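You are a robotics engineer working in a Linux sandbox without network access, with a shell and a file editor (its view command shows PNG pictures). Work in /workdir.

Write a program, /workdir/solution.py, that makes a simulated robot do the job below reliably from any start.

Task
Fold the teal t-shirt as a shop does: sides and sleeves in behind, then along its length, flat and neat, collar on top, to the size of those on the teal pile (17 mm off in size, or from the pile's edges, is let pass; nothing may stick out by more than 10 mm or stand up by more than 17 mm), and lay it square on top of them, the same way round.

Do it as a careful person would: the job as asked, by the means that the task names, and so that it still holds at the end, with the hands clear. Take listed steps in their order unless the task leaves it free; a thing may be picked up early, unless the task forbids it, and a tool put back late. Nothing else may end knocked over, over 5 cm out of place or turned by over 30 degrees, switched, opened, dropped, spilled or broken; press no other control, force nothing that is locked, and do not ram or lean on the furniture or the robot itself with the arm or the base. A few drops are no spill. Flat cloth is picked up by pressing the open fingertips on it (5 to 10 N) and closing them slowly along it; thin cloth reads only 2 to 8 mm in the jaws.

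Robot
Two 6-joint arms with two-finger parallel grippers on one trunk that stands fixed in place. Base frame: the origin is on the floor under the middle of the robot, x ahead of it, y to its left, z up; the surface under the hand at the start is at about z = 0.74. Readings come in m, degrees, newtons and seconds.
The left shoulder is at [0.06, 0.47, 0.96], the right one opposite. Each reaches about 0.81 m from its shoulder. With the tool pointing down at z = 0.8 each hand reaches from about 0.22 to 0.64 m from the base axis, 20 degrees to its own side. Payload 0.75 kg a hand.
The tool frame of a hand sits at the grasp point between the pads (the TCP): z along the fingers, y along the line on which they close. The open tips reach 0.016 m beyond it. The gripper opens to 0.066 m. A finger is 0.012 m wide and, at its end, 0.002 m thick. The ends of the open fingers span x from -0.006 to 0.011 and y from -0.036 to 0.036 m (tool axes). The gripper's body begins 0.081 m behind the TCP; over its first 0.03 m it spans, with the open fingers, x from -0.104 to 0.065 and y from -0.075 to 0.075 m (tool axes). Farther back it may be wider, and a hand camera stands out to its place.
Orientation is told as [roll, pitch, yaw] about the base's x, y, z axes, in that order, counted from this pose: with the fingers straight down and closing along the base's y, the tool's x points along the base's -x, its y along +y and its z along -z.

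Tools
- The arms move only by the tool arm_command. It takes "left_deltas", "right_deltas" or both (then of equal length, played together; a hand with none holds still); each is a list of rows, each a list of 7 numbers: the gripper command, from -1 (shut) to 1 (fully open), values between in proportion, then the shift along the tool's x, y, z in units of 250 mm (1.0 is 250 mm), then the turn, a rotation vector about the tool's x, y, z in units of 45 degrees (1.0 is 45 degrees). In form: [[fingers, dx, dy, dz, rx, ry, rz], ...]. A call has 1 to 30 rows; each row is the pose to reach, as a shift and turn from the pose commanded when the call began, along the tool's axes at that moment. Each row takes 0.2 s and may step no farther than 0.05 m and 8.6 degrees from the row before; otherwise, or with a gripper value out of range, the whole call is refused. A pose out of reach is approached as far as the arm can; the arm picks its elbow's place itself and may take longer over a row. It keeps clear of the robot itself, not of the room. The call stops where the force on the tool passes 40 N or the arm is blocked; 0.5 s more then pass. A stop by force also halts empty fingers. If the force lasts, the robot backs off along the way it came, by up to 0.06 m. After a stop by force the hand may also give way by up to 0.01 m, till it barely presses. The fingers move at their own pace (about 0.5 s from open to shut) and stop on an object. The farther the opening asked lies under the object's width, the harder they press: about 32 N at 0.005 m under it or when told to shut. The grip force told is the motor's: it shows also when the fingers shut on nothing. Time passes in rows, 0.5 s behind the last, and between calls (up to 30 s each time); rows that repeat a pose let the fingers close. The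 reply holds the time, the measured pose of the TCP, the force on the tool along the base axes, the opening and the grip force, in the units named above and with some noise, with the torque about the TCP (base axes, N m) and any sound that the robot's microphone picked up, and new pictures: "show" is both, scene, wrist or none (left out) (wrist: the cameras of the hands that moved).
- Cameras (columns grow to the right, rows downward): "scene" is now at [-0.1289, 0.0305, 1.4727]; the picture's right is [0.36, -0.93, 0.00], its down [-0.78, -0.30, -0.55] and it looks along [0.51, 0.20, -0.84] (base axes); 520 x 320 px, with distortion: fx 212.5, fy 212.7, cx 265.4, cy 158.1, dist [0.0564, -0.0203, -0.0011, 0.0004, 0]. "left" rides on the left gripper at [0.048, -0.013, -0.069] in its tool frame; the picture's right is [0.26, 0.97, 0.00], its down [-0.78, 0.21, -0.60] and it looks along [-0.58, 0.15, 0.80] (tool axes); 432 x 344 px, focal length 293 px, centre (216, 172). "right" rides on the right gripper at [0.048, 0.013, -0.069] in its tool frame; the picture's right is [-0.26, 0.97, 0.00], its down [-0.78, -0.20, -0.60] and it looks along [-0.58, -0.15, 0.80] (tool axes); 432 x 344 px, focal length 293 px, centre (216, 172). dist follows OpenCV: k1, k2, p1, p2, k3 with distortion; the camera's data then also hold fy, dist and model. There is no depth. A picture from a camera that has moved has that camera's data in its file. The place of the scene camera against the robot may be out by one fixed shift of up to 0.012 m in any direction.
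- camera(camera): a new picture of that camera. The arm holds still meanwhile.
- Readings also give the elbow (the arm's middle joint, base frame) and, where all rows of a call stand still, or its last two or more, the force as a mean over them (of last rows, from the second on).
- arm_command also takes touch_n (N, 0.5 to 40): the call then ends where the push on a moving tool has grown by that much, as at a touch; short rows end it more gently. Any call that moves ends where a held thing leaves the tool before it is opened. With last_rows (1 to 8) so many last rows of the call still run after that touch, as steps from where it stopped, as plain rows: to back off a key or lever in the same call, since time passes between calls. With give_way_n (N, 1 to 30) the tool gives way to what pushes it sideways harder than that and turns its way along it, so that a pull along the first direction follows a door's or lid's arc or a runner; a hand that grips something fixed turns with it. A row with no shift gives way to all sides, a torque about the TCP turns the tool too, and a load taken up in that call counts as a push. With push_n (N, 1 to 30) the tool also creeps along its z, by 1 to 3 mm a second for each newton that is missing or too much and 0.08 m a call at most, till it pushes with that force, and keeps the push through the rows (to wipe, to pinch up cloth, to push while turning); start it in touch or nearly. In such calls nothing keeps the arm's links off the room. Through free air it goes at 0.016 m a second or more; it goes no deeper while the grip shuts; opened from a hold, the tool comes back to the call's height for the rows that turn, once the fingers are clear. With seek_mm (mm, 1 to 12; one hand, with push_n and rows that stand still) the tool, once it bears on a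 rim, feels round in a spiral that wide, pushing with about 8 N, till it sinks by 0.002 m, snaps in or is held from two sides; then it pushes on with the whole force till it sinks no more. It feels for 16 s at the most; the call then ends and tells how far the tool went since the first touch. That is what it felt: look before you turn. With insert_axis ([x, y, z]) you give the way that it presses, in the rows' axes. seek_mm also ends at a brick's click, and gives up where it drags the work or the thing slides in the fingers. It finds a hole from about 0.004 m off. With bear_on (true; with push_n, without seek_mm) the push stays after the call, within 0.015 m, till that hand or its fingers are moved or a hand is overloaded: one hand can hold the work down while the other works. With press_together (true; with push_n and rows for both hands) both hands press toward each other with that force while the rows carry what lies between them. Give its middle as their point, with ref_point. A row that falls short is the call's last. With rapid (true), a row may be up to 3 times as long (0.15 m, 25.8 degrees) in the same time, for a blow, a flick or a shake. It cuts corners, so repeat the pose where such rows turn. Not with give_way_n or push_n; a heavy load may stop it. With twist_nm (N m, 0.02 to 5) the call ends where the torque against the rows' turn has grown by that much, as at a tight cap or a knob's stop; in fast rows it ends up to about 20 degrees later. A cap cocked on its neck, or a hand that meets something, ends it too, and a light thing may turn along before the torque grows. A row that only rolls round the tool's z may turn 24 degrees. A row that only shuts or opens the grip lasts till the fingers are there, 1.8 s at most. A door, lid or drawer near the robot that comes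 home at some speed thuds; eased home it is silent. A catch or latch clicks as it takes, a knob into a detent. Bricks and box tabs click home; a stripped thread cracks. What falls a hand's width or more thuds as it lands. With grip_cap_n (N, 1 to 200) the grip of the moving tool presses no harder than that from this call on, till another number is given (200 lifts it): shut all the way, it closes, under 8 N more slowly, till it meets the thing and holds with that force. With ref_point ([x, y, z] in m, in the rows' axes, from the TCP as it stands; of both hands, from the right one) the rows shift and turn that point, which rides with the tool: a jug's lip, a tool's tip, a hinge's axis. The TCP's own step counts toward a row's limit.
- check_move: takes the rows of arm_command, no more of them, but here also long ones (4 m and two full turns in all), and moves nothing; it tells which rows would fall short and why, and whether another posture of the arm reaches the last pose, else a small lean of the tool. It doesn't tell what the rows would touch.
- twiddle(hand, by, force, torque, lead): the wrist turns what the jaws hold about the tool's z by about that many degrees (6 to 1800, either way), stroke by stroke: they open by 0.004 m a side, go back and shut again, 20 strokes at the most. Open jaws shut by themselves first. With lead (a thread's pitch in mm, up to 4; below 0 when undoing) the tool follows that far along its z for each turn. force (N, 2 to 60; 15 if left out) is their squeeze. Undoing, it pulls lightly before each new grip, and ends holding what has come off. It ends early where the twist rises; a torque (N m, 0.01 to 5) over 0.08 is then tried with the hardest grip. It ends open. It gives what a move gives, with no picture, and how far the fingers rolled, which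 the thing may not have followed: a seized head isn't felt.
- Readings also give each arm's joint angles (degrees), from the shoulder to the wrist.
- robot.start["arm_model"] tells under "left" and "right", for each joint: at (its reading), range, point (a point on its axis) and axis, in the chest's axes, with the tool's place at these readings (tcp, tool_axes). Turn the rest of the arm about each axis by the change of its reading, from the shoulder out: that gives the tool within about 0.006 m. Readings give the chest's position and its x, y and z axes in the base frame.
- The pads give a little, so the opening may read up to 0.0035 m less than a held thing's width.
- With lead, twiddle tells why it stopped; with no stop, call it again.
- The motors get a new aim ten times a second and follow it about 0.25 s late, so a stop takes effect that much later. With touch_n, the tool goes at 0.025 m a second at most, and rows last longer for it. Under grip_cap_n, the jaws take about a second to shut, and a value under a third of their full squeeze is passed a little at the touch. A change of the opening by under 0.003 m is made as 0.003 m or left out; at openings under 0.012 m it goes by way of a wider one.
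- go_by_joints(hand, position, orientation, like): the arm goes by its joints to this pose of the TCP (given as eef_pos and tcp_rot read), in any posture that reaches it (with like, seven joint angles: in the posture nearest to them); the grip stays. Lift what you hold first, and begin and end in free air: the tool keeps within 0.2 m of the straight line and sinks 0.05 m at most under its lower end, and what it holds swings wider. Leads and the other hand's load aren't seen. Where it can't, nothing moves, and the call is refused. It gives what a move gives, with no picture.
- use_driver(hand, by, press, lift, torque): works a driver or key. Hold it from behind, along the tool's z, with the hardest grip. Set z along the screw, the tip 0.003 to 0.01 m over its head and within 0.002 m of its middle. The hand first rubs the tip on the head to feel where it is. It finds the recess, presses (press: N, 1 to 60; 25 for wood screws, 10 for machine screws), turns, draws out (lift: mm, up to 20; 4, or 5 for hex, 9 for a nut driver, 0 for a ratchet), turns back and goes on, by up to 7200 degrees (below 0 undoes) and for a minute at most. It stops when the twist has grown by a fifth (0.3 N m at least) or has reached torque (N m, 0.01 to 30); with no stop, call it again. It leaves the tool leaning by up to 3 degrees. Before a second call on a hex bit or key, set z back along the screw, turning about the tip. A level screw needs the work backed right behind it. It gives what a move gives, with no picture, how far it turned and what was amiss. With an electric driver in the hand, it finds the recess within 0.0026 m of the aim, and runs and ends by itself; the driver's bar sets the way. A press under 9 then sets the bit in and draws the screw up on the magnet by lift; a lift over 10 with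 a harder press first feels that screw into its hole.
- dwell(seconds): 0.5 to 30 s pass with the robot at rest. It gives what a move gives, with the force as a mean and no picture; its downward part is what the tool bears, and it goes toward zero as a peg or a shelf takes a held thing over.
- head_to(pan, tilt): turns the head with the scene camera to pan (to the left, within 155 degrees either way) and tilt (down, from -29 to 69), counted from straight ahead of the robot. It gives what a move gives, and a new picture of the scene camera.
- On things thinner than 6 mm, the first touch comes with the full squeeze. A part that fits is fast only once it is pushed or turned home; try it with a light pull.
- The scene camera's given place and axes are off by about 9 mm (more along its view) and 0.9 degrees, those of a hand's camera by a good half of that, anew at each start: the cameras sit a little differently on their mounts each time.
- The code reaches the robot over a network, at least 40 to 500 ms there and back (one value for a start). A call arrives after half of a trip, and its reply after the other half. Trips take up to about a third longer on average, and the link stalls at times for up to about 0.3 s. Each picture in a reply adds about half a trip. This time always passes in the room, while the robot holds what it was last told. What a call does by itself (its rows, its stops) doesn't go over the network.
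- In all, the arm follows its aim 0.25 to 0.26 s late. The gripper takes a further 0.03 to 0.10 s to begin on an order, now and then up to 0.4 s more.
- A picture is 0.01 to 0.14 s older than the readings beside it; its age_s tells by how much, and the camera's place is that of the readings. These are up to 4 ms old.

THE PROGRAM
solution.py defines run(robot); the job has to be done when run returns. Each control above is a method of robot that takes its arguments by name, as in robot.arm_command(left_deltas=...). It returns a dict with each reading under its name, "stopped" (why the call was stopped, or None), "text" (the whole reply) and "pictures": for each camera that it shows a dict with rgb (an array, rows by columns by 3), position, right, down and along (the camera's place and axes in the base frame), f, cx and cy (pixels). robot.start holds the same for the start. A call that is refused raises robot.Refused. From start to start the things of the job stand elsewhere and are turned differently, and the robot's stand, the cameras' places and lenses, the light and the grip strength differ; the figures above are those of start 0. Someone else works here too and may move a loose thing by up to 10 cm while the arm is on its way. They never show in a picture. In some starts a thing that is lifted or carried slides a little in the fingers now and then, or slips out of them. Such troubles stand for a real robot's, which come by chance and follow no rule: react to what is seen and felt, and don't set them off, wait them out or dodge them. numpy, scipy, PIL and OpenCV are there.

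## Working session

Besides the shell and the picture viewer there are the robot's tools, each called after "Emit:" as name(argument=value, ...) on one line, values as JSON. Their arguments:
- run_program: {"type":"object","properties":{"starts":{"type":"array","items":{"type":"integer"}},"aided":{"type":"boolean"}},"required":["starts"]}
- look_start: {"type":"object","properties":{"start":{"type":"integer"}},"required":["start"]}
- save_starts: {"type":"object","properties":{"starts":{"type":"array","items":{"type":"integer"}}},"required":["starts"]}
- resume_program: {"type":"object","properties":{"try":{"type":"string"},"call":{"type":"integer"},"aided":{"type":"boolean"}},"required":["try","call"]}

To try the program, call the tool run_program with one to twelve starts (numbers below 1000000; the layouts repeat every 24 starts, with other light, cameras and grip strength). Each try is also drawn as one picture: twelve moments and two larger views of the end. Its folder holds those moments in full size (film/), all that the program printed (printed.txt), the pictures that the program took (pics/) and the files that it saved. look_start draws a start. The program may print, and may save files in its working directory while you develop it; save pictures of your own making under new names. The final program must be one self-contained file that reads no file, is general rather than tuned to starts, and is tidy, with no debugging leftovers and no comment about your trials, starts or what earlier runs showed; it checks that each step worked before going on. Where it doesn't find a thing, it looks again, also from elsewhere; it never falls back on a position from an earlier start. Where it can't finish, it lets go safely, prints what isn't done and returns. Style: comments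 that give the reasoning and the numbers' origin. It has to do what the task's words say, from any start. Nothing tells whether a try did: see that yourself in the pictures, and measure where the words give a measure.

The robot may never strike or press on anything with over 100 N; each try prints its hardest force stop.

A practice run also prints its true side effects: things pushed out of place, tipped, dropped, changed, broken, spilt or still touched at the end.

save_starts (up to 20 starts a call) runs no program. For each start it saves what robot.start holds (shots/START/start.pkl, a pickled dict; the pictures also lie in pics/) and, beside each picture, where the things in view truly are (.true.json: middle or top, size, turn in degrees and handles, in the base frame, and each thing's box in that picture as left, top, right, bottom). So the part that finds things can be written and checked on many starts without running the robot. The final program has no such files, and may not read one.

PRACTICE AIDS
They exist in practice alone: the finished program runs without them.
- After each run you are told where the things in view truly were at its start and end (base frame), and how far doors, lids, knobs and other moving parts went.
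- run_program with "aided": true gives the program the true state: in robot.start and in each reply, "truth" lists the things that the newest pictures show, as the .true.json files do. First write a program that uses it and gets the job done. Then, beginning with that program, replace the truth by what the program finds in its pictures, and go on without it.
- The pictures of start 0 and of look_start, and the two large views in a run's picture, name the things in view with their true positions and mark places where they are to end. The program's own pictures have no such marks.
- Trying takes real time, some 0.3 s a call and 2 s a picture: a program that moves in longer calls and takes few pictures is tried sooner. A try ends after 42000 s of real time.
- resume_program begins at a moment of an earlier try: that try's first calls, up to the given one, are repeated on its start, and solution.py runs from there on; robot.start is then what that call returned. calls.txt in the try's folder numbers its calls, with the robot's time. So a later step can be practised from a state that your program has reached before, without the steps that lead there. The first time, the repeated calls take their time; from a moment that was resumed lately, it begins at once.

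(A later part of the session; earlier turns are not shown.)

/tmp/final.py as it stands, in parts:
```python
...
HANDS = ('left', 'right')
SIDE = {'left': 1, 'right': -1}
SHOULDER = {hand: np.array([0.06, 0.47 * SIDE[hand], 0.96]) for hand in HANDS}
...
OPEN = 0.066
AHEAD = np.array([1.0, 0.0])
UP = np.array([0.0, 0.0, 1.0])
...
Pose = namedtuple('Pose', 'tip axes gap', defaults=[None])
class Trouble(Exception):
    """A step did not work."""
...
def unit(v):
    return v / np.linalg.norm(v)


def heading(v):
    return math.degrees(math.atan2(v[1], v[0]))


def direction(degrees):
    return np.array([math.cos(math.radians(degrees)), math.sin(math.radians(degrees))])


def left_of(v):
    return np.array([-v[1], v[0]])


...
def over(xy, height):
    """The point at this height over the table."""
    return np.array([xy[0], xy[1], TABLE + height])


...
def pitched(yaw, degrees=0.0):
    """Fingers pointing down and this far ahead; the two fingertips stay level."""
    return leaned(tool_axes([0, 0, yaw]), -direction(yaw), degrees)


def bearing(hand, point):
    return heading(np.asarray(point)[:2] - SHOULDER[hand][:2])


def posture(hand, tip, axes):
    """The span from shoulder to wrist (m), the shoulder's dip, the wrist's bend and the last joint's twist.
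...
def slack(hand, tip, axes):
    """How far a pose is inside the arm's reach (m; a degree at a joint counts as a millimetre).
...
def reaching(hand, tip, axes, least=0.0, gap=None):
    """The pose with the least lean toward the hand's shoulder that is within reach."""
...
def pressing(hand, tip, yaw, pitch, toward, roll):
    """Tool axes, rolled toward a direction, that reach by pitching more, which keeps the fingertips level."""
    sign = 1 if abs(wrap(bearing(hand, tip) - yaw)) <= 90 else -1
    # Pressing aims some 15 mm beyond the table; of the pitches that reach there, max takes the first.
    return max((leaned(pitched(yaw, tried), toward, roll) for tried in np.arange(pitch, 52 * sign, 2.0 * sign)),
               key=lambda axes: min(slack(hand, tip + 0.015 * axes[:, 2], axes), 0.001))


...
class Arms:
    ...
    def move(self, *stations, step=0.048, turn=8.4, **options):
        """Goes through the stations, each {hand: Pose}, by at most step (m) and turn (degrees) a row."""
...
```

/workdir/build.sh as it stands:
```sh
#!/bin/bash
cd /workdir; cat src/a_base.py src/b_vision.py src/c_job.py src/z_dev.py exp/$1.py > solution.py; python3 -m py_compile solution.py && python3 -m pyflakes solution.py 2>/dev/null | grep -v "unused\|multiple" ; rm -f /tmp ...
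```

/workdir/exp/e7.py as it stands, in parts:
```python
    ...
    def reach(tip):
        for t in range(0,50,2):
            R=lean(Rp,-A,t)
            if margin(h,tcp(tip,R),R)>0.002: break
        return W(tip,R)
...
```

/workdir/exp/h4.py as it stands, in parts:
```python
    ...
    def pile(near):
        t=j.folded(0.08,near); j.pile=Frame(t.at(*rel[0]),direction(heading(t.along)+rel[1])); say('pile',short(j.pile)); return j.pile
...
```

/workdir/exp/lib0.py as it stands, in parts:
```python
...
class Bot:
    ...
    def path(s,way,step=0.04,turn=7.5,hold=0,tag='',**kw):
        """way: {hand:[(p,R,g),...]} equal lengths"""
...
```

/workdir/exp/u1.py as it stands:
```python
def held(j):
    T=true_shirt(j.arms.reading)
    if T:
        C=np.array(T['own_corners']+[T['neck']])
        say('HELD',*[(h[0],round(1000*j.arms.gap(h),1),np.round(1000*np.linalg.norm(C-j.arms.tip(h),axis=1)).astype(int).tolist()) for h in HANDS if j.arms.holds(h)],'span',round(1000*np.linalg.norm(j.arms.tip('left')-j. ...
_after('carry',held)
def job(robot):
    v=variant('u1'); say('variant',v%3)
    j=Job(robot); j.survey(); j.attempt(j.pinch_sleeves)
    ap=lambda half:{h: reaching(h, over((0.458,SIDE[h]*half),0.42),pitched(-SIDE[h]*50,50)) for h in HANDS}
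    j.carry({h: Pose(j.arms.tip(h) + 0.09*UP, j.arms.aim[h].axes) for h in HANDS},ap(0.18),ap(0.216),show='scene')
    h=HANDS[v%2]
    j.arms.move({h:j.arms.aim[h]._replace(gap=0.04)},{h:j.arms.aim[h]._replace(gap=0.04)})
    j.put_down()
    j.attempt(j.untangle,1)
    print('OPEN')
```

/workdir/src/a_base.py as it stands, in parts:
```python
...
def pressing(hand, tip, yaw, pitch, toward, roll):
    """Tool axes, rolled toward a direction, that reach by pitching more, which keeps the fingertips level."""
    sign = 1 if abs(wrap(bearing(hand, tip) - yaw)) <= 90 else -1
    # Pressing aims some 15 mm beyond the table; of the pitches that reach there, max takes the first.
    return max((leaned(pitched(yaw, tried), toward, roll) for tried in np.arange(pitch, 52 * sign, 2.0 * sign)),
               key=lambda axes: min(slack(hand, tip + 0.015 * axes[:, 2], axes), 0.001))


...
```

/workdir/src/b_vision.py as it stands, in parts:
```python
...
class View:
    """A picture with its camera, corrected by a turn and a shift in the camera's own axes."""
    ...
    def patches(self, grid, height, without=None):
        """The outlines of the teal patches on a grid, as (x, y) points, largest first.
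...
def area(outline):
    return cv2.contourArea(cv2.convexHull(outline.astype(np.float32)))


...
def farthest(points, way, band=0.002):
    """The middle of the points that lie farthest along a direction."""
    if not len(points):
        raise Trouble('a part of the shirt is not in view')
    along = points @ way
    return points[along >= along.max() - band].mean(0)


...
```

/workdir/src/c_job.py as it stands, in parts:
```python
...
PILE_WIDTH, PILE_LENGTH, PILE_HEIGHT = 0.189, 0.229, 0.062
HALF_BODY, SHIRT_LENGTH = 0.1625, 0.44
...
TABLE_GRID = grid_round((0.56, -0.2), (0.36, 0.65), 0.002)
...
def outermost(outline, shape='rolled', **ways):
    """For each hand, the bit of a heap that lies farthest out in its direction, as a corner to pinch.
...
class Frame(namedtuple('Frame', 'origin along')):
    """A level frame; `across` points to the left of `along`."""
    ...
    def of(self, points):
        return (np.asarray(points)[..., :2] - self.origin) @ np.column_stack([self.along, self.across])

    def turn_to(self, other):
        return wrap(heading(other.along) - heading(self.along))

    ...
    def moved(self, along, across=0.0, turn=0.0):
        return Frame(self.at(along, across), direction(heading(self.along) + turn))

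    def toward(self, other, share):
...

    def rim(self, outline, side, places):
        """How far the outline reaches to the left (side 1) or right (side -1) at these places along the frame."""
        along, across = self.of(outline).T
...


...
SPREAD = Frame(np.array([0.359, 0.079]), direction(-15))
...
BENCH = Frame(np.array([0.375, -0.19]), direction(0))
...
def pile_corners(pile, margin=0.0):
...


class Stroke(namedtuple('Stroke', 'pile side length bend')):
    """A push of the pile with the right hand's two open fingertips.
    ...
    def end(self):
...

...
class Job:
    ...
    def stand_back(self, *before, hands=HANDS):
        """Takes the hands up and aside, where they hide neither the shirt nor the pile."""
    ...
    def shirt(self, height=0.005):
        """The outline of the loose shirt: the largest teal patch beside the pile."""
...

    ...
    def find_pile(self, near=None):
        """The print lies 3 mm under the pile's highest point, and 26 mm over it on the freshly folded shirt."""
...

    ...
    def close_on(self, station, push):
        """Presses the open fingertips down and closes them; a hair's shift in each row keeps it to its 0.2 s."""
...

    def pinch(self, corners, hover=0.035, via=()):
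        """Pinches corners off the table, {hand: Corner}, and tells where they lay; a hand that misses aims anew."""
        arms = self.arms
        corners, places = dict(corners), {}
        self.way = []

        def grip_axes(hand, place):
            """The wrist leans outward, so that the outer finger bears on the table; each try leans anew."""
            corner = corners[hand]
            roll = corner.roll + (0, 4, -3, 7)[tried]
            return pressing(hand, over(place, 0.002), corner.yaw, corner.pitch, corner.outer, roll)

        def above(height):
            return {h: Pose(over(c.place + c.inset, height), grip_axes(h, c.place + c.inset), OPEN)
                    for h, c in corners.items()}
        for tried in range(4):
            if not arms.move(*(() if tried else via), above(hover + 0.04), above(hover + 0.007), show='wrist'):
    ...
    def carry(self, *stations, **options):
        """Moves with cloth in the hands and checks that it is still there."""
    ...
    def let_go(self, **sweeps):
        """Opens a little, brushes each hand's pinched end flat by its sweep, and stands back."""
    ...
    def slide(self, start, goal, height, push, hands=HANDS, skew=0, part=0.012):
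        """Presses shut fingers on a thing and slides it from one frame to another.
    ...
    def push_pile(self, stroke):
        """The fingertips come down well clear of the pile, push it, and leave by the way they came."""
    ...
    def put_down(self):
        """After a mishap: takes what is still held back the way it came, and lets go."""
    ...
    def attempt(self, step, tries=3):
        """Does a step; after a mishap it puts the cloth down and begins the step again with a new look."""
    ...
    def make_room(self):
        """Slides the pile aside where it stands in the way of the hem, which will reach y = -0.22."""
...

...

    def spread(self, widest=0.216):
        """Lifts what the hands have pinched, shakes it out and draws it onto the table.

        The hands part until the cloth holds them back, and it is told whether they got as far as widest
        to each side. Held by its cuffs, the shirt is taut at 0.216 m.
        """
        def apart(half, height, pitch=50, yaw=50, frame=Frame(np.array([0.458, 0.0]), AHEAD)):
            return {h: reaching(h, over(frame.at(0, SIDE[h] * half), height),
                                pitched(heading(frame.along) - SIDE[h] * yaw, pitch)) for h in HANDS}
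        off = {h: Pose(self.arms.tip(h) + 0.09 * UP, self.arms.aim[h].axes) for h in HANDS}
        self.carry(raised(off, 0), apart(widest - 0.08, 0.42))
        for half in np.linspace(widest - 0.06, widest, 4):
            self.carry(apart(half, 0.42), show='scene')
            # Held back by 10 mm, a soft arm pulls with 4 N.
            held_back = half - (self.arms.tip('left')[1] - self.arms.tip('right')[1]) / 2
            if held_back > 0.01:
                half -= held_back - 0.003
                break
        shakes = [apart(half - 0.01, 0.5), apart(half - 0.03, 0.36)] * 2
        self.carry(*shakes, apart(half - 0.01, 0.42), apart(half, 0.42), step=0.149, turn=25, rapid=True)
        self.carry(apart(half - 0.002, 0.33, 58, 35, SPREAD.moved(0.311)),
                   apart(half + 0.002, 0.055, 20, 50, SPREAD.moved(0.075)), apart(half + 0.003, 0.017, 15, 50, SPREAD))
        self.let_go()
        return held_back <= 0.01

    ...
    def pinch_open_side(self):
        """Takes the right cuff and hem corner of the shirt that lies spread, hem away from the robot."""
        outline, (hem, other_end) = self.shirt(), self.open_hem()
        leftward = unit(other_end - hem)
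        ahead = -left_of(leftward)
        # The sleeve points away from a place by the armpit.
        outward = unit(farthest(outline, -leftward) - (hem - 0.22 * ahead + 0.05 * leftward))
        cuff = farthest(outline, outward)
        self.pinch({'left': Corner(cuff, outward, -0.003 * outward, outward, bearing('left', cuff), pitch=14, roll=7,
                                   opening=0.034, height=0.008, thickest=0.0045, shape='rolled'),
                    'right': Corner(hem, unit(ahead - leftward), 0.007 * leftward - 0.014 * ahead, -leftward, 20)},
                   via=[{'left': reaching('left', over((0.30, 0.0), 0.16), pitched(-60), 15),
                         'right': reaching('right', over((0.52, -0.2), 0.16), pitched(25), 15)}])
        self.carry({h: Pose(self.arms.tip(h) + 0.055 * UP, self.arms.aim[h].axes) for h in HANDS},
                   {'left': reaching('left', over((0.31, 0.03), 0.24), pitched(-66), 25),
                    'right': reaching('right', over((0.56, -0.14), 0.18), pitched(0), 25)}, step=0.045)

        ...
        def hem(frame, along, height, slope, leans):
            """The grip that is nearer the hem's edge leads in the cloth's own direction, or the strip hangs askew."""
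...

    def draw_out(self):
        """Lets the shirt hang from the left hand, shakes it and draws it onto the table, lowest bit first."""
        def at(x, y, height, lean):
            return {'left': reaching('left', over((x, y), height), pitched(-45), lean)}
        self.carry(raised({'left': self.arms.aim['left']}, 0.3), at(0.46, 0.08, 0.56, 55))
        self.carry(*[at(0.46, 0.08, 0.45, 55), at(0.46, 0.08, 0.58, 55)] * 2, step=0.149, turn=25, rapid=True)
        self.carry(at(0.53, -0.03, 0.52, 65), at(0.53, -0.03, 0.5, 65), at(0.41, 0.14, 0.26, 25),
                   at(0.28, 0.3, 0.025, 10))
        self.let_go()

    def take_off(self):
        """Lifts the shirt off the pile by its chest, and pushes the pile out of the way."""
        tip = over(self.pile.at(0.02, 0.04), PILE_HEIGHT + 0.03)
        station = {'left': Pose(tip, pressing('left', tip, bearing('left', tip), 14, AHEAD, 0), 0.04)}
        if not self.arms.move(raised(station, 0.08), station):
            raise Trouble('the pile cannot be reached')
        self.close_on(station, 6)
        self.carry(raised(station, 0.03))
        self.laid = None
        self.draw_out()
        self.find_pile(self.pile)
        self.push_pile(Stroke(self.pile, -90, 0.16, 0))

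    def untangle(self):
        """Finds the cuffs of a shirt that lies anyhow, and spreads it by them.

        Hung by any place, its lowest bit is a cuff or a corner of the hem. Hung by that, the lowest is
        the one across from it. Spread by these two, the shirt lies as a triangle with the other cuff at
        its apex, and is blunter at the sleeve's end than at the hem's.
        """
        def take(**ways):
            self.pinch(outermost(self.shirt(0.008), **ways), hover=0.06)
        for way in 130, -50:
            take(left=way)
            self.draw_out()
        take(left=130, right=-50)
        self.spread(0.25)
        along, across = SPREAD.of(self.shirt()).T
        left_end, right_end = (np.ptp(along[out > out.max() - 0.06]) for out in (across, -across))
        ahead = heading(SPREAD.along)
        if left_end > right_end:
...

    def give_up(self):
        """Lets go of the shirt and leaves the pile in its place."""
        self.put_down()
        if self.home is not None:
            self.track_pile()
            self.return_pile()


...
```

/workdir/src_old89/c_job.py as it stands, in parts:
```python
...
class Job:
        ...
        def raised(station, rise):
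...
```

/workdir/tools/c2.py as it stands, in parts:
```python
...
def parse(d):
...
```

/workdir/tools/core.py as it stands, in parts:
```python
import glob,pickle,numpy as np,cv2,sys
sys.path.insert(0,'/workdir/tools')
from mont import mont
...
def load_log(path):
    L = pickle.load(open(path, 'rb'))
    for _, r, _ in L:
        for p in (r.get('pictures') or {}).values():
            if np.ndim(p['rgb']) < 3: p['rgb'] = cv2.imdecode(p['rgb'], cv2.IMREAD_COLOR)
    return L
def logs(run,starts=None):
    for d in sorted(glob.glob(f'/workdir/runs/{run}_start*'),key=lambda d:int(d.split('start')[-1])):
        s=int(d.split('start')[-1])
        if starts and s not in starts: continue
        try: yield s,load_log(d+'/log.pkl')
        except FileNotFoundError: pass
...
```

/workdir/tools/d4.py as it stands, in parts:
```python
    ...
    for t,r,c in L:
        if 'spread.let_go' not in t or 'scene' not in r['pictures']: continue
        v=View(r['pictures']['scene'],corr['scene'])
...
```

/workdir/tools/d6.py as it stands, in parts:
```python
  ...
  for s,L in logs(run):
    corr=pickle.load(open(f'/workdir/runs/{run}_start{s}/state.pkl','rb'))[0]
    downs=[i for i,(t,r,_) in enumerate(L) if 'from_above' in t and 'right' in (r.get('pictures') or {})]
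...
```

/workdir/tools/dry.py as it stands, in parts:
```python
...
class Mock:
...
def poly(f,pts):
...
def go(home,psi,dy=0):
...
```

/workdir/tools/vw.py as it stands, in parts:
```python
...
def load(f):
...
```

```bash
cd /workdir; cat > tools/e1.py <<'E'
import sys,glob,pickle,re
sys.path.insert(0,'/workdir/tools')
from core import *
ims=[];labs=[]
for run in sys.argv[1:]:
  for d in sorted(glob.glob(f'runs/{run}_start*')):
    try: L=load_log(d+'/log.pkl'); corr,pile=pickle.load(open(d+'/state.pkl','rb')); pile=Frame(*pile)
    except Exception: continue
    P=np.array([over(corner, z) for corner in pile_corners(pile, 0.02) for z in (0, PILE_HEIGHT)])
    for t,r,c in L:
        if 'spread.let_go' not in t or 'scene' not in r['pictures']: continue
        v=View(r['pictures']['scene'],corr['scene'])
        o=v.patches(TABLE_GRID,0.005,P)[0]
        a,b=farthest(o,direction(-52)),farthest(o,direction(28))
        f=Frame((a+b)/2,-left_of(unit(b-a)))
        rims=np.array([f.rim(o,s,(-0.04,-0.09,-0.14)) for s in (1,-1)])-HALF_BODY
        al,ac=f.of(o).T
        near=o[al<-0.17]
        cuff=f.of(farthest(near,-f.across)) if len(near) else None
        print(run,d[-3:],f"H{area(o):.3f} hem {np.linalg.norm(a-b):.3f} turn {SPREAD.turn_to(f):.0f} bulge {al.max():.3f} depth {-al.min():.3f}",np.round(rims*1000).astype(int).tolist(),'cuff',cuff)
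E
python3 tools/e1.py 096 097; ls runs | sed 's/_start.*//' | sort | uniq -c | tail -22 | tr '\n' ' '
```

```text
096 313 H0.117 hem 0.313 turn 6 bulge 0.008 depth 0.311 [[1, 3, 2], [1, 1, 0]] cuff [-0.3041 -0.2522]
096 314 H0.122 hem 0.315 turn 6 bulge 0.010 depth 0.314 [[1, 1, -3], [3, 5, 5]] cuff [-0.3013 -0.2458]
096 315 H0.109 hem 0.302 turn 4 bulge 0.007 depth 0.297 [[-3, -1, 0], [-5, -6, -7]] cuff [-0.2838 -0.2438]
096 316 H0.116 hem 0.309 turn 1 bulge 0.006 depth 0.289 [[-2, 0, -1], [0, -2, -3]] cuff [-0.2656 -0.2483]
096 317 H0.118 hem 0.312 turn 8 bulge 0.003 depth 0.308 [[1, 4, 4], [1, 1, 1]] cuff [-0.2995 -0.2464]
096 320 H0.117 hem 0.312 turn 4 bulge 0.008 depth 0.302 [[0, 0, -1], [0, 0, 1]] cuff [-0.2848 -0.2603]
096 322 H0.109 hem 0.303 turn 3 bulge 0.005 depth 0.297 [[0, 0, 0], [-1, -2, -3]] cuff [-0.2838 -0.2499]
096 323 H0.061 hem 0.330 turn 15 bulge 0.057 depth 0.153 [[44, 6, -162], [33, 53, 79]] cuff None
096 327 H0.077 hem 0.224 turn -22 bulge 0.012 depth 0.290 [[-52, -58, -50], [35, 67, 28]] cuff [-0.1717 -0.1015]
096 327 H0.085 hem 0.427 turn 15 bulge 0.124 depth 0.204 [[44, -118, -162], [61, 85, 81]] cuff [-0.172  -0.2266]
096 327 H0.081 hem 0.285 turn -14 bulge 0.066 depth 0.216 [[-8, 15, 41], [27, 62, 22]] cuff [-0.1724 -0.0061]
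096 327 H0.083 hem 0.324 turn -16 bulge 0.060 depth 0.222 [[11, 32, 57], [19, 38, 16]] cuff [-0.1748  0.0282]
096 327 H0.065 hem 0.428 turn 5 bulge 0.114 depth 0.094 [[62, -162, -162], [65, 73, -162]] cuff None
096 328 H0.114 hem 0.312 turn 8 bulge 0.007 depth 0.311 [[1, 3, 3], [2, 2, 1]] cuff [-0.2982 -0.244 ]
096 329 H0.120 hem 0.315 turn 9 bulge 0.007 depth 0.321 [[1, 2, 0], [0, 0, -1]] cuff [-0.3053 -0.244 ]
096 331 H0.112 hem 0.310 turn 5 bulge 0.003 depth 0.295 [[-3, 0, 0], [-1, -1, 0]] cuff [-0.2838 -0.252 ]
097 323 H0.061 hem 0.409 turn 9 bulge 0.098 depth 0.115 [[65, -110, -162], [62, 59, -162]] cuff None
097 323 H0.098 hem 0.351 turn 3 bulge 0.042 depth 0.265 [[27, 23, 21], [21, 20, -3]] cuff [-0.1765 -0.1412]
097 323 H0.108 hem 0.297 turn -6 bulge 0.008 depth 0.298 [[-7, 9, 15], [11, 42, 57]] cuff [-0.173  -0.2252]
097 327 H0.072 hem 0.380 turn 20 bulge 0.067 depth 0.198 [[13, -41, -162], [35, 51, 68]] cuff [-0.1838 -0.2406]
097 327 H0.064 hem 0.196 turn 20 bulge 0.025 depth 0.278 [[-35, -11, 18], [-55, -69, -83]] cuff [-0.1742 -0.0662]
097 327 H0.056 hem 0.139 turn 6 bulge 0.016 depth 0.221 [[-53, -10, 53], [-74, -71, -75]] cuff [-0.2015 -0.0882]
097 336 H0.101 hem 0.225 turn -12 bulge 0.013 depth 0.297 [[-52, -62, -75], [36, 78, 141]] cuff [-0.1751 -0.3036]
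097 336 H0.103 hem 0.301 turn -1 bulge 0.031 depth 0.289 [[-4, -1, 3], [-5, -16, -25]] cuff [-0.2371 -0.1349]
097 336 H0.092 hem 0.281 turn 18 bulge 0.028 depth 0.266 [[33, 132, 121], [-25, -46, -51]] cuff [-0.2192 -0.17  ]
097 345 H0.071 hem 0.280 turn 18 bulge 0.006 depth 0.236 [[19, 12, -24], [1, 26, 57]] cuff [-0.2056 -0.2652]
097 345 H0.121 hem 0.418 turn 4 bulge 0.028 depth 0.275 [[70, 72, 88], [52, 43, 32]] cuff [-0.1741 -0.1867]
097 345 H0.089 hem 0.306 turn 6 bulge 0.043 depth 0.216 [[23, 38, 49], [25, 53, 69]] cuff [-0.1844 -0.2672]
097 347 H0.100 hem 0.312 turn 21 bulge 0.037 depth 0.284 [[42, 83, 75], [-8, -25, -41]] cuff [-0.2595 -0.2005]
097 347 H0.105 hem 0.313 turn 9 bulge 0.014 depth 0.289 [[3, 5, 7], [-7, -19, -26]] cuff [-0.2591 -0.1974]
097 347 H0.088 hem 0.314 turn -11 bulge 0.050 depth 0.228 [[-12, -21, 19], [41, 90, 86]] cuff [-0.1705 -0.1233]
097 355 H0.082 hem 0.148 turn 32 bulge 0.010 depth 0.313 [[3, 81, 84], [-89, -94, -85]] cuff [-0.2946 -0.124 ]
097 355 H0.108 hem 0.320 turn 6 bulge 0.007 depth 0.309 [[6, 10, 63], [2, -18, -29]] cuff [-0.226  -0.1641]
097 355 H0.130 hem 0.309 turn -2 bulge 0.010 depth 0.325 [[-5, -4, 1], [-3, -5, -9]] cuff [-0.286  -0.2157]
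      1 076       4 077       1 078       1 079       1 080       1 081       1 082       1 083      12 084       1 085      12 086      12 087      12 088      12 089       6 090       6 091       6 092       1 093       1 094      12 095      12 096      12 097 
```

```bash
cd /workdir; cp -r src src_old97; python3 - <<'E'
import re
p='/workdir/src/c_job.py'; s=open(p).read()
def rep(a,b):
    global s
    assert s.count(a)==1,(s.count(a),a)
    s=s.replace(a,b)
rep('''    def pinch(self, corners, hover=0.035, via=()):
        """Pinches corners off the table, {hand: Corner}, and tells where they lay; a hand that misses aims anew."""
''','''    def pinch(self, corners, hover=0.035, back=0.0, via=()):
        """Pinches corners off the table, {hand: Corner}, and tells where they lay; a hand that misses aims anew.

        The hands first look from this far above and behind; their cameras see little of what lies behind the fingers.
        """
''')
rep('''            return {h: Pose(over(c.place + c.inset, height), grip_axes(h, c.place + c.inset), OPEN)
                    for h, c in corners.items()}
''','''            return {h: Pose(over(c.place + c.inset - back * direction(c.yaw), height),
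                            grip_axes(h, c.place + c.inset), OPEN) for h, c in corners.items()}
''')
a=s.index('    def spread(self, widest=0.216):'); b=s.index('        # The sleeve points away from a place by the armpit.')
s=s[:a]+'''    def spread(self, widest=0.216, drop=0.35, goal=SPREAD):
        """Lifts what the hands have pinched, shakes it out and draws it onto the table.

        The hands part until the cloth holds them back, and it is told whether they got as far as widest
        to each side. Held by its cuffs, the shirt is taut at 0.216 m and hangs down by 0.35 m.
        """
        def apart(half, height, pitch=50, yaw=50, frame=Frame(np.array([0.458, 0.0]), AHEAD)):
            return {h: reaching(h, over(frame.at(0, SIDE[h] * half), height),
                                pitched(heading(frame.along) - SIDE[h] * yaw, pitch)) for h in HANDS}
        off = {h: Pose(self.arms.tip(h) + 0.09 * UP, self.arms.aim[h].axes) for h in HANDS}
        high = drop + 0.07
        self.carry(raised(off, 0), apart(widest - 0.08, high))
        for half in np.linspace(widest - 0.06, widest, 4):
            self.carry(apart(half, high))
            # Held back by 10 mm, a soft arm pulls with 4 N.
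            held_back = half - (self.arms.tip('left')[1] - self.arms.tip('right')[1]) / 2
            if held_back > 0.01:
                half -= held_back - 0.003
                break
        shakes = [apart(half - 0.01, high + 0.08), apart(half - 0.03, high - 0.06)] * 2
        self.carry(*shakes, apart(half - 0.01, high), apart(half, high), step=0.149, turn=25, rapid=True)
        self.carry(apart(half - 0.002, drop - 0.02, 58, 35, goal.moved(drop - 0.039)),
                   apart(half + 0.002, 0.055, 20, 50, goal.moved(0.075)), apart(half + 0.003, 0.017, 15, 50, goal))
        self.let_go()
        return held_back <= 0.01

    def open_hem(self):
        """The frame of the spread shirt's hem, pointing away from the robot, and the hem's right end.

        The outline takes in 0.11 m2, and 0.08 where the shirt lies double.
        """
        outline = self.shirt()
        right, left = farthest(outline, direction(-52)), farthest(outline, direction(28))
        frame = Frame((left + right) / 2, -left_of(unit(left - right)))
        seams = np.array([frame.rim(outline, side, (-0.04, -0.09)) for side in (1, -1)])
        if np.abs(seams - HALF_BODY).max() > 0.025 or area(outline) < 0.095:
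            raise Trouble('the shirt did not come open')
        return frame, right

    def pinch_outermost(self, **ways):
        self.pinch(outermost(self.shirt(0.008), **ways), hover=0.06, back=0.02)

    def pinch_sleeves(self):
        """Takes the heap by its outermost bits to the left and to the right, which are the sleeves."""
        heap = self.shirt(0.01)
        # The left one lies close beside the body, so that hand closes squarely across its tip.
        way = heading(max((ray for ray in heap - heap.mean(0) if abs(heading(ray) - 140) < 30), key=np.linalg.norm))
        corners = outermost(heap, 'pointed', left=way, right=-100)
        self.pinch({**corners, 'left': corners['left']._replace(yaw=way - 180)}, hover=0.06, back=0.02)

    def spread_by_cuffs(self):
        """Where the hands had more than the cuffs, or had them twisted, they take them anew."""
        for left in reversed(range(3)):
            full_span = self.spread()
            ahead = heading(self.open_hem()[0].along)
            if full_span or not left:
                return
            self.pinch_outermost(left=ahead + 105, right=ahead - 105)

    def open_heap(self):
        self.attempt(self.pinch_sleeves)
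        self.spread_by_cuffs()

    def pinch_open_side(self):
        """Takes the right cuff and hem corner of the shirt that lies spread, hem away from the robot."""
        outline, (frame, hem) = self.shirt(), self.open_hem()
        ahead, leftward = frame.along, frame.across
'''+s[b:]
a=s.index('    def draw_out(self):'); b=s.index('    def give_up(self):')
s=s[:a]+'''    def draw_out(self):
        """Lets the shirt hang from the left hand, shakes it and draws it onto the table, lowest bit first."""
        def at(x, y, height, lean):
            return {'left': reaching('left', over((x, y), height), pitched(-45), lean)}
        self.carry(raised({'left': self.arms.aim['left']}, 0.3), at(0.46, 0.08, 0.56, 55))
        self.carry(*[at(0.46, 0.08, 0.45, 55), at(0.46, 0.08, 0.58, 55)] * 2, step=0.149, turn=25, rapid=True)
        self.carry(at(0.5, -0.04, 0.52, 65), at(0.5, -0.04, 0.5, 65), at(0.385, 0.14, 0.27, 25),
                   at(0.29, 0.29, 0.025, 6), show='scene')

    def take_off(self):
        """Lifts the shirt off the pile by its chest, and pushes the pile out of the way."""
        tip = over(self.pile.at(0.02, 0.04), PILE_HEIGHT + 0.03)
        station = {'left': Pose(tip, pressing('left', tip, bearing('left', tip), 14, AHEAD, 0), 0.04)}
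        if not self.arms.move(raised(station, 0.08), station):
            raise Trouble('the pile cannot be reached')
        self.close_on(station, 6)
        self.carry(raised(station, 0.03))
        self.laid = None
        self.draw_out()
        self.let_go()
        self.find_pile(self.pile)
        self.push_pile(Stroke(self.pile, -90, 0.16, 0))

    def pinch_longest(self):
        """The left hand takes the bit that sticks out farthest, of those that it reaches."""
        middle = Frame(self.shirt().mean(0), SPREAD.along)
        if not middle.near(SPREAD, 0.28, 1):
            self.slide(middle, SPREAD.toward(middle, 0.4), 0.03, 5, ('right',))
        outline = self.shirt(0.008)
        tips = {way: farthest(outline, direction(way)) for way in range(-180, 180, 10)}
        ways = [way for way, tip in tips.items()
                if tip[0] > 0.3 and 0.32 < np.linalg.norm(tip - SHOULDER['left'][:2]) < 0.71]
        self.pinch_outermost(left=max(ways, key=lambda way: (tips[way] - outline.mean(0)) @ direction(way), default=90))

    def untangle(self):
        """Finds the cuffs of a shirt that lies anyhow, and spreads it by them.

        Hung by any place, its lowest bit is a shoulder with its cuff or a corner of the hem. Hung by that,
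        the lowest is the one across from it. Spread by these two, the shirt lies as a triangle that is
        pointed at the hem's end and blunt at the other. Its apex is the other cuff, 0.27 m from the
        hands, or, where that is caught up, the hem's other corner, 0.17 m from them.
        """
        self.pinch_longest()
        self.draw_out()
        self.let_go()
        self.pinch_longest()
        self.draw_out()
        self.pinch_outermost(right=-58)
        self.spread(0.25)
        along, across = SPREAD.of(self.shirt()).T
        left_end, right_end = (np.ptp(along[out > out.max() - 0.06]) for out in (across, -across))
        ahead, cuff_shows = heading(SPREAD.along), along.max() > 0.215
        if (left_end > right_end) == cuff_shows:
            self.pinch_outermost(left=ahead + 90, right=ahead + 10)
        else:
            self.pinch_outermost(left=ahead - 10, right=ahead - 90)
        if not cuff_shows:
            # Spread by its hem, close to the robot, the shirt has its cuffs within reach.
            self.spread(HALF_BODY - 0.012, SHIRT_LENGTH + 0.02, Frame(np.array([0.275, 0.04]), AHEAD))
            self.pinch_outermost(left=75, right=-75)
        self.spread_by_cuffs()

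    def start_over(self):
        """Gets the shirt back to lying spread, wherever and however it is now."""
        self.put_down()
        if self.laid is not None:
            self.attempt(self.take_off)
        self.make_room()
        self.attempt(self.untangle, 5)

'''+s[b:]
open(p,'w').write(s)
E
sed -n '/def pinch_open_side/,/def pinch_far_side/p' src/c_job.py | head -12
cat > /tmp/r.py <<'E'
import sys; sys.path.insert(0,'/workdir/tools')
from core import *
for d in np.arange(0.64,0.78,0.01):
    tip=over(SHOULDER['left'][:2]+d*direction(-45),0.002)
    ax=pressing('left',tip,-45,14,AHEAD,0)
    print(round(d,2),round(np.degrees(np.arccos(-ax[2,2]))),round(slack('left',tip,ax),3),np.round(posture('left',tip,ax),2))
for x,y,h,l in (0.5,-0.04,0.52,65),(0.385,0.14,0.27,25),(0.29,0.29,0.025,6):
    p=reaching('left',over((x,y),h),pitched(-45),l); print(np.round(posture('left',p.tip,p.axes),2),round(np.degrees(np.arccos(-p.axes[2,2]))))
g=Frame(np.array([0.275,0.04]),AHEAD)
for h in HANDS:
  for half,H,pi,yaw,f in (0.148,0.44,58,35,g.moved(0.421)),(0.07,0.53,50,50,Frame(np.array([0.458,0]),AHEAD)),(0.14,0.61,50,50,Frame(np.array([0.458,0]),AHEAD)),(0.153,0.017,15,50,g):
    p=reaching(h,over(f.at(0,SIDE[h]*half),H),pitched(-SIDE[h]*yaw,pi)); print(h,np.round(posture(h,p.tip,p.axes),3),round(np.degrees(np.arccos(-p.axes[2,2]))))
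E
python3 /tmp/r.py
```

```text
    def pinch_open_side(self):
        """Takes the right cuff and hem corner of the shirt that lies spread, hem away from the robot."""
        outline, (frame, hem) = self.shirt(), self.open_hem()
        ahead, leftward = frame.along, frame.across
        # The sleeve points away from a place by the armpit.
        outward = unit(farthest(outline, -leftward) - (hem - 0.22 * ahead + 0.05 * leftward))
        cuff = farthest(outline, outward)
        self.pinch({'left': Corner(cuff, outward, -0.003 * outward, outward, bearing('left', cuff), pitch=14, roll=7,
                                   opening=0.034, height=0.008, thickest=0.0045, shape='rolled'),
                    'right': Corner(hem, unit(ahead - leftward), 0.007 * leftward - 0.014 * ahead, -leftward, 20)},
                   via=[{'left': reaching('left', over((0.30, 0.0), 0.16), pitched(-60), 15),
                         'right': reaching('right', over((0.52, -0.2), 0.16), pitched(25), 15)}])
0.64 18 0.006 [ 0.57 61.32 51.73 -0.  ]
0.65 20 0.005 [ 0.58 62.42 50.38  0.  ]
0.66 24 0.005 [ 0.57 61.88 44.66  0.  ]
0.67 28 0.005 [ 0.57 61.64 39.05  0.  ]
0.68 32 0.005 [ 0.57 61.71 33.55  0.  ]
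0.69 36 0.005 [ 0.56 62.08 28.17  0.  ]
0.7 42 0.005 [ 0.56 62.03 19.05  0.  ]
0.71 50 0.005 [ 0.55 62.5   6.75  0.  ]
0.72 50 0.002 [ 0.56 64.67  9.27  0.  ]
0.73 50 -0.0 [ 0.57 67.1  12.04  0.  ]
0.74 50 -0.003 [ 0.58 69.92 15.19  0.  ]
0.75 50 -0.006 [ 0.59 73.37 18.99  0.  ]
0.76 48 -0.014 [ 0.6  81.27 30.51  0.  ]
0.77 50 -0.019 [ 0.61 86.16 32.54  0.  ]
0.78 50 -0.02 [ 0.62 86.04 32.66  0.  ]
[ 0.59 28.52 42.31 -4.21] 73
[ 0.45  3.12 55.33 -0.44] 25
[ 0.27 12.08 23.59  6.95] 6
left [ 0.59  34.201 44.636 21.198] 66
left [ 0.593 18.945 74.859  5.829] 52
left [ 0.593 10.679 73.317 12.987] 62
left [ 0.295 17.708 14.261 -5.152] 15
right [  0.595  39.967  33.831 -12.886] 74
right [ 0.593 18.945 74.859 -5.829] 52
right [  0.593  10.679  73.317 -12.987] 62
right [ 0.362 25.196 22.192 16.507] 15
```

```bash
cd /workdir; python3 - <<'E'
p='/workdir/src/c_job.py'; s=open(p).read()
a=s.index('    def take_off(self):'); b=s.index('    def pinch_longest(self):')
s=s[:a]+'''    def pinch_chest(self):
        """The left hand takes the shirt that lies on the pile."""
        tip = over(self.pile.at(0.02, 0.04), PILE_HEIGHT + 0.03)
        station = {'left': Pose(tip, pressing('left', tip, bearing('left', tip), 14, AHEAD, 0), 0.04)}
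        if not self.arms.move(raised(station, 0.08), station):
            raise Trouble('the pile cannot be reached')
        self.close_on(station, 7)
        self.carry(raised({'left': self.arms.aim['left']}, 0.04))

'''+s[b:]
a='''            self.attempt(self.take_off)
'''
assert a in s
s=s.replace(a,'''            self.attempt(self.pinch_chest)
            self.laid = None
            self.draw_out()
            self.let_go()
            self.find_pile(self.pile)
            self.push_pile(Stroke(self.pile, -90, 0.16, 0))
''')
open(p,'w').write(s)
p='/workdir/src/a_base.py'; s=open(p).read()
assert '52 * sign' in s
open(p,'w').write(s.replace('52 * sign','47 * sign'))
E
sed -i 's/variant(.u1.); say(.variant.,v%3)/variant("u2"); say("variant",v%2)/' exp/u1.py; rm -f /tmp/variant_u2_*; ./build.sh u1; python3 -c "import ast;ast.parse(open('solution.py').read())"; cat tools/dry8.py | head -70
```

```text
import sys; sys.path.insert(0,'tools')
src=open('tools/dry.py').read()
exec(src[:src.index('def go(')].replace("len(sys.argv)>2","False").replace("exec(re.match(r'P=.*'","(lambda *a:0)(re.match(r''").replace("open(f'exp/{sys.argv[1]}.py').read()","''"))
(nf,nh),(w,wh)=NEAR_FOLD,STRIP
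HALF=[(0,0.05),(0.03,0.16),(0.095,0.245),(0.17,0.2),(0.15,0.1625),(0.44,0.1625),(0.44,-nh+0.01),(0.02,-nf+0.01),(0,-0.05)]
STR=[(0,0.05),(0.02,w/2),(0.22,w/2),(0.43,wh/2),(0.43,-wh/2),(0.22,-w/2),(0.02,-w/2),(0,-0.05)]
PKG=[(0,0.05),(0.02,w/2+0.008),(0.225,w/2+0.008),(0.225,-w/2-0.008),(0.02,-w/2-0.008),(0,-0.05)]
M=Mock(); M.v=True
for home in (Frame(np.array([0.35,-0.5]),direction(20)),Frame(np.array([0.58,-0.6]),direction(-33)),Frame(np.array([0.58,-0.63]),direction(33)),Frame(np.array([0.33,-0.6]),direction(33)),Frame(np.array([0.33,-0.4]),direction(-33)),Frame(np.array([0.475,-0.495]),direction(-30))):
    j=Job(M); j.pile=j.home=home; j.stand_back(); j.corner_close_up=lambda h,c:c.place
    out=[None]; pile=[home]; j.shirt=lambda *a:out[0]; j.folded=lambda *a:pile[0]
    j.arms.move({'left': reaching('left', over((0.31, 0.03), 0.24), pitched(-66), 25,0.003),'right': reaching('right', over((0.56, -0.14), 0.18), pitched(0), 25,0.003)}); j.lay_crosswise(); j.stand_back()
    out[0]=poly(Frame(np.array([0.4,0.17]),direction(-88)),HALF); j.smooth(*j.body_frame(j.shirt()))
    out[0]=poly(Frame(np.array([0.365,0.35]),direction(-90)),HALF); j.fold_far_side()
    out[0]=poly(Frame(np.array([0.365,0.345]),direction(-90)),STR)
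    carry=j.carry
    def c2(*a,**k): carry(*a,**k); out[0]=poly(Frame(np.array([0.365,0.1]),direction(-90)),PKG)
    j.carry=c2; j.fold_length(); j.carry=carry
    def slide(w0,w1,h,*a,**k):
        if h<0.05: out[0]=poly(Frame(STAGE.at(-0.112,0),STAGE.along),PKG)
        else: pile[0]=w1 if len(a)>1 else BENCH
        return Job.slide(j,w0,w1,h,*a,**k)
    def true_up():
        s=Stroke(j.pile,-90,0.06,0); print(np.round(j.pile.origin,2),s.possible(0),end=' '); j.push_pile(s)
    j.true_up=true_up
    j.slide=slide; j.stage(); j.fetch_pile(); print(); j.look_down(BENCH.moved(0,0,-90),0.062); j.stand_back(); j.turn_onto_pile(); j.pat()
    def fp(near):
        fr=inspect.currentframe().f_back; j.pile=fr.f_locals["stroke"].end()
    j.find_pile=fp; j.return_pile()
    M.v=False
for t,w in M.worst.items(): print(f'{t:50s}',{k:round(float(v),3) for k,v in w.items()})
```

```bash
cd /workdir; cat > tools/dry9.py <<'E'
import sys; sys.path.insert(0,'tools')
src=open('tools/dry.py').read()
exec(src[:src.index('def go(')].replace("len(sys.argv)>2","False").replace("exec(re.match(r'P=.*'","(lambda *a:0)(re.match(r''").replace("open(f'exp/{sys.argv[1]}.py').read()","''"))
M=Mock(); M.v=True
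ROPE=poly(Frame(np.array([0.28,0.31]),direction(-58)),[(0,0.01),(0.43,0.07),(0.4,-0.07),(0,-0.01)])
TRI=poly(SPREAD,[(0,0.24),(0.1,0.2),(0.17,0),(0,-0.24)])
TRI2=poly(SPREAD,[(0,0.24),(0.1,0.2),(0.27,-0.08),(0,-0.24)])
T=[(0,0.05),(0.03,0.16),(0.095,0.245),(0.17,0.2),(0.15,0.1625),(0.44,0.1625)]; T=T+[(a,-b) for a,b in T[::-1]]
AWAY=poly(Frame(np.array([0.7,0.04]),direction(180)),T)
OPN=poly(SPREAD.moved(-0.13),T)
for tri in TRI,TRI2:
    j=Job(M); j.pile=j.home=BENCH; j.stand_back(); j.corner_close_up=lambda h,c:c.place
    out=[ROPE]; j.shirt=lambda *a:out[0]
    def fp(near):
        fr=inspect.currentframe().f_back
        if 'stroke' in fr.f_locals: j.pile=fr.f_locals["stroke"].end()
    j.find_pile=fp; j.laid=(0,0,0)
    seq=[tri,AWAY,OPN] if tri is TRI else [tri,OPN]
    sp=j.spread
    def spread(*a): r=sp(*a); out[0]=seq.pop(0); return r
    j.spread=spread
    j.start_over(); print('ok',j.pile)
for t,w in M.worst.items(): print(f'{t:50s}',{k:round(float(v),3) for k,v in w.items()})
E
python3 tools/dry9.py 2>&1 | tail -40
```

```text
ok Frame(origin=array([ 0.375, -0.35 ]), along=array([1., 0.]))
ok Frame(origin=array([ 0.375, -0.35 ]), along=array([1., 0.]))
stand_back                                         {'slack': 0.031, 'j7': 55.676, 'bend': 81.649, 'gap': 0.233, 'near': 0.241, 'low': 0.37}
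start_over.put_down.let_go.stand_back              {'slack': 0.012, 'j7': 34.998, 'bend': 82.728, 'gap': 0.756, 'near': 0.24, 'low': 0.418}
start_over.attempt.pinch_chest                     {'slack': 0.008, 'j7': 13.958, 'bend': 41.859, 'gap': 0.288, 'near': 0.255, 'low': 0.115}
start_over.attempt.pinch_chest.close_on            {'slack': 0.008, 'j7': 0.0, 'bend': 46.0, 'gap': 0.324, 'near': 0.704, 'low': 0.115}
start_over.attempt.pinch_chest.carry               {'slack': 0.01, 'j7': 0.0, 'bend': 51.787, 'gap': 0.303, 'near': 0.704, 'low': 0.155}
start_over.draw_out.carry                          {'slack': 0.005, 'j7': 6.953, 'bend': 23.59, 'gap': 0.244, 'near': 0.292, 'low': 0.09}
start_over.let_go.stand_back                       {'slack': 0.012, 'j7': 34.998, 'bend': 23.809, 'gap': 0.643, 'near': 0.24, 'low': 0.091}
start_over.push_pile                               {'slack': 0.006, 'j7': 152.7, 'bend': 72.043, 'gap': 0.337, 'near': 0.251, 'low': 0.057}
start_over.push_pile.glide                         {'slack': 0.005, 'j7': 152.7, 'bend': 64.663, 'gap': 0.422, 'near': 0.381, 'low': 0.047}
start_over.push_pile.stand_back                    {'slack': 0.006, 'j7': 152.338, 'bend': 70.29, 'gap': 0.337, 'near': 0.241, 'low': 0.062}
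start_over.attempt.untangle.pinch_longest.pinch_outermost.pinch {'slack': 0.007, 'j7': 15.315, 'bend': 27.407, 'gap': 0.456, 'near': 0.266, 'low': 0.031}
start_over.attempt.untangle.pinch_longest.pinch_outermost.pinch.close_on {'slack': 0.007, 'j7': 0.247, 'bend': 27.254, 'gap': 0.494, 'near': 0.684, 'low': 0.031}
start_over.attempt.untangle.draw_out.carry         {'slack': 0.005, 'j7': 6.953, 'bend': 23.59, 'gap': 0.375, 'near': 0.292, 'low': 0.072}
start_over.attempt.untangle.let_go.stand_back      {'slack': 0.012, 'j7': 34.998, 'bend': 23.809, 'gap': 0.643, 'near': 0.24, 'low': 0.091}
start_over.attempt.untangle.pinch_outermost.pinch  {'slack': 0.007, 'j7': 19.828, 'bend': 20.455, 'gap': 0.122, 'near': 0.244, 'low': 0.041}
start_over.attempt.untangle.pinch_outermost.pinch.close_on {'slack': 0.007, 'j7': 3.288, 'bend': 20.362, 'gap': 0.122, 'near': 0.4, 'low': 0.041}
start_over.attempt.untangle.spread.spread.carry    {'slack': 0.005, 'j7': 70.565, 'bend': 14.216, 'gap': 0.095, 'near': 0.292, 'low': 0.07}
start_over.attempt.untangle.spread.spread.let_go.stand_back {'slack': 0.04, 'j7': 70.053, 'bend': 14.413, 'gap': 0.175, 'near': 0.241, 'low': 0.071}
start_over.attempt.untangle.spread_by_cuffs.spread.spread.carry {'slack': 0.005, 'j7': 65.189, 'bend': 22.939, 'gap': 0.233, 'near': 0.398, 'low': 0.07}
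start_over.attempt.untangle.spread_by_cuffs.spread.spread.let_go.stand_back {'slack': 0.04, 'j7': 63.495, 'bend': 23.856, 'gap': 0.306, 'near': 0.241, 'low': 0.071}
```

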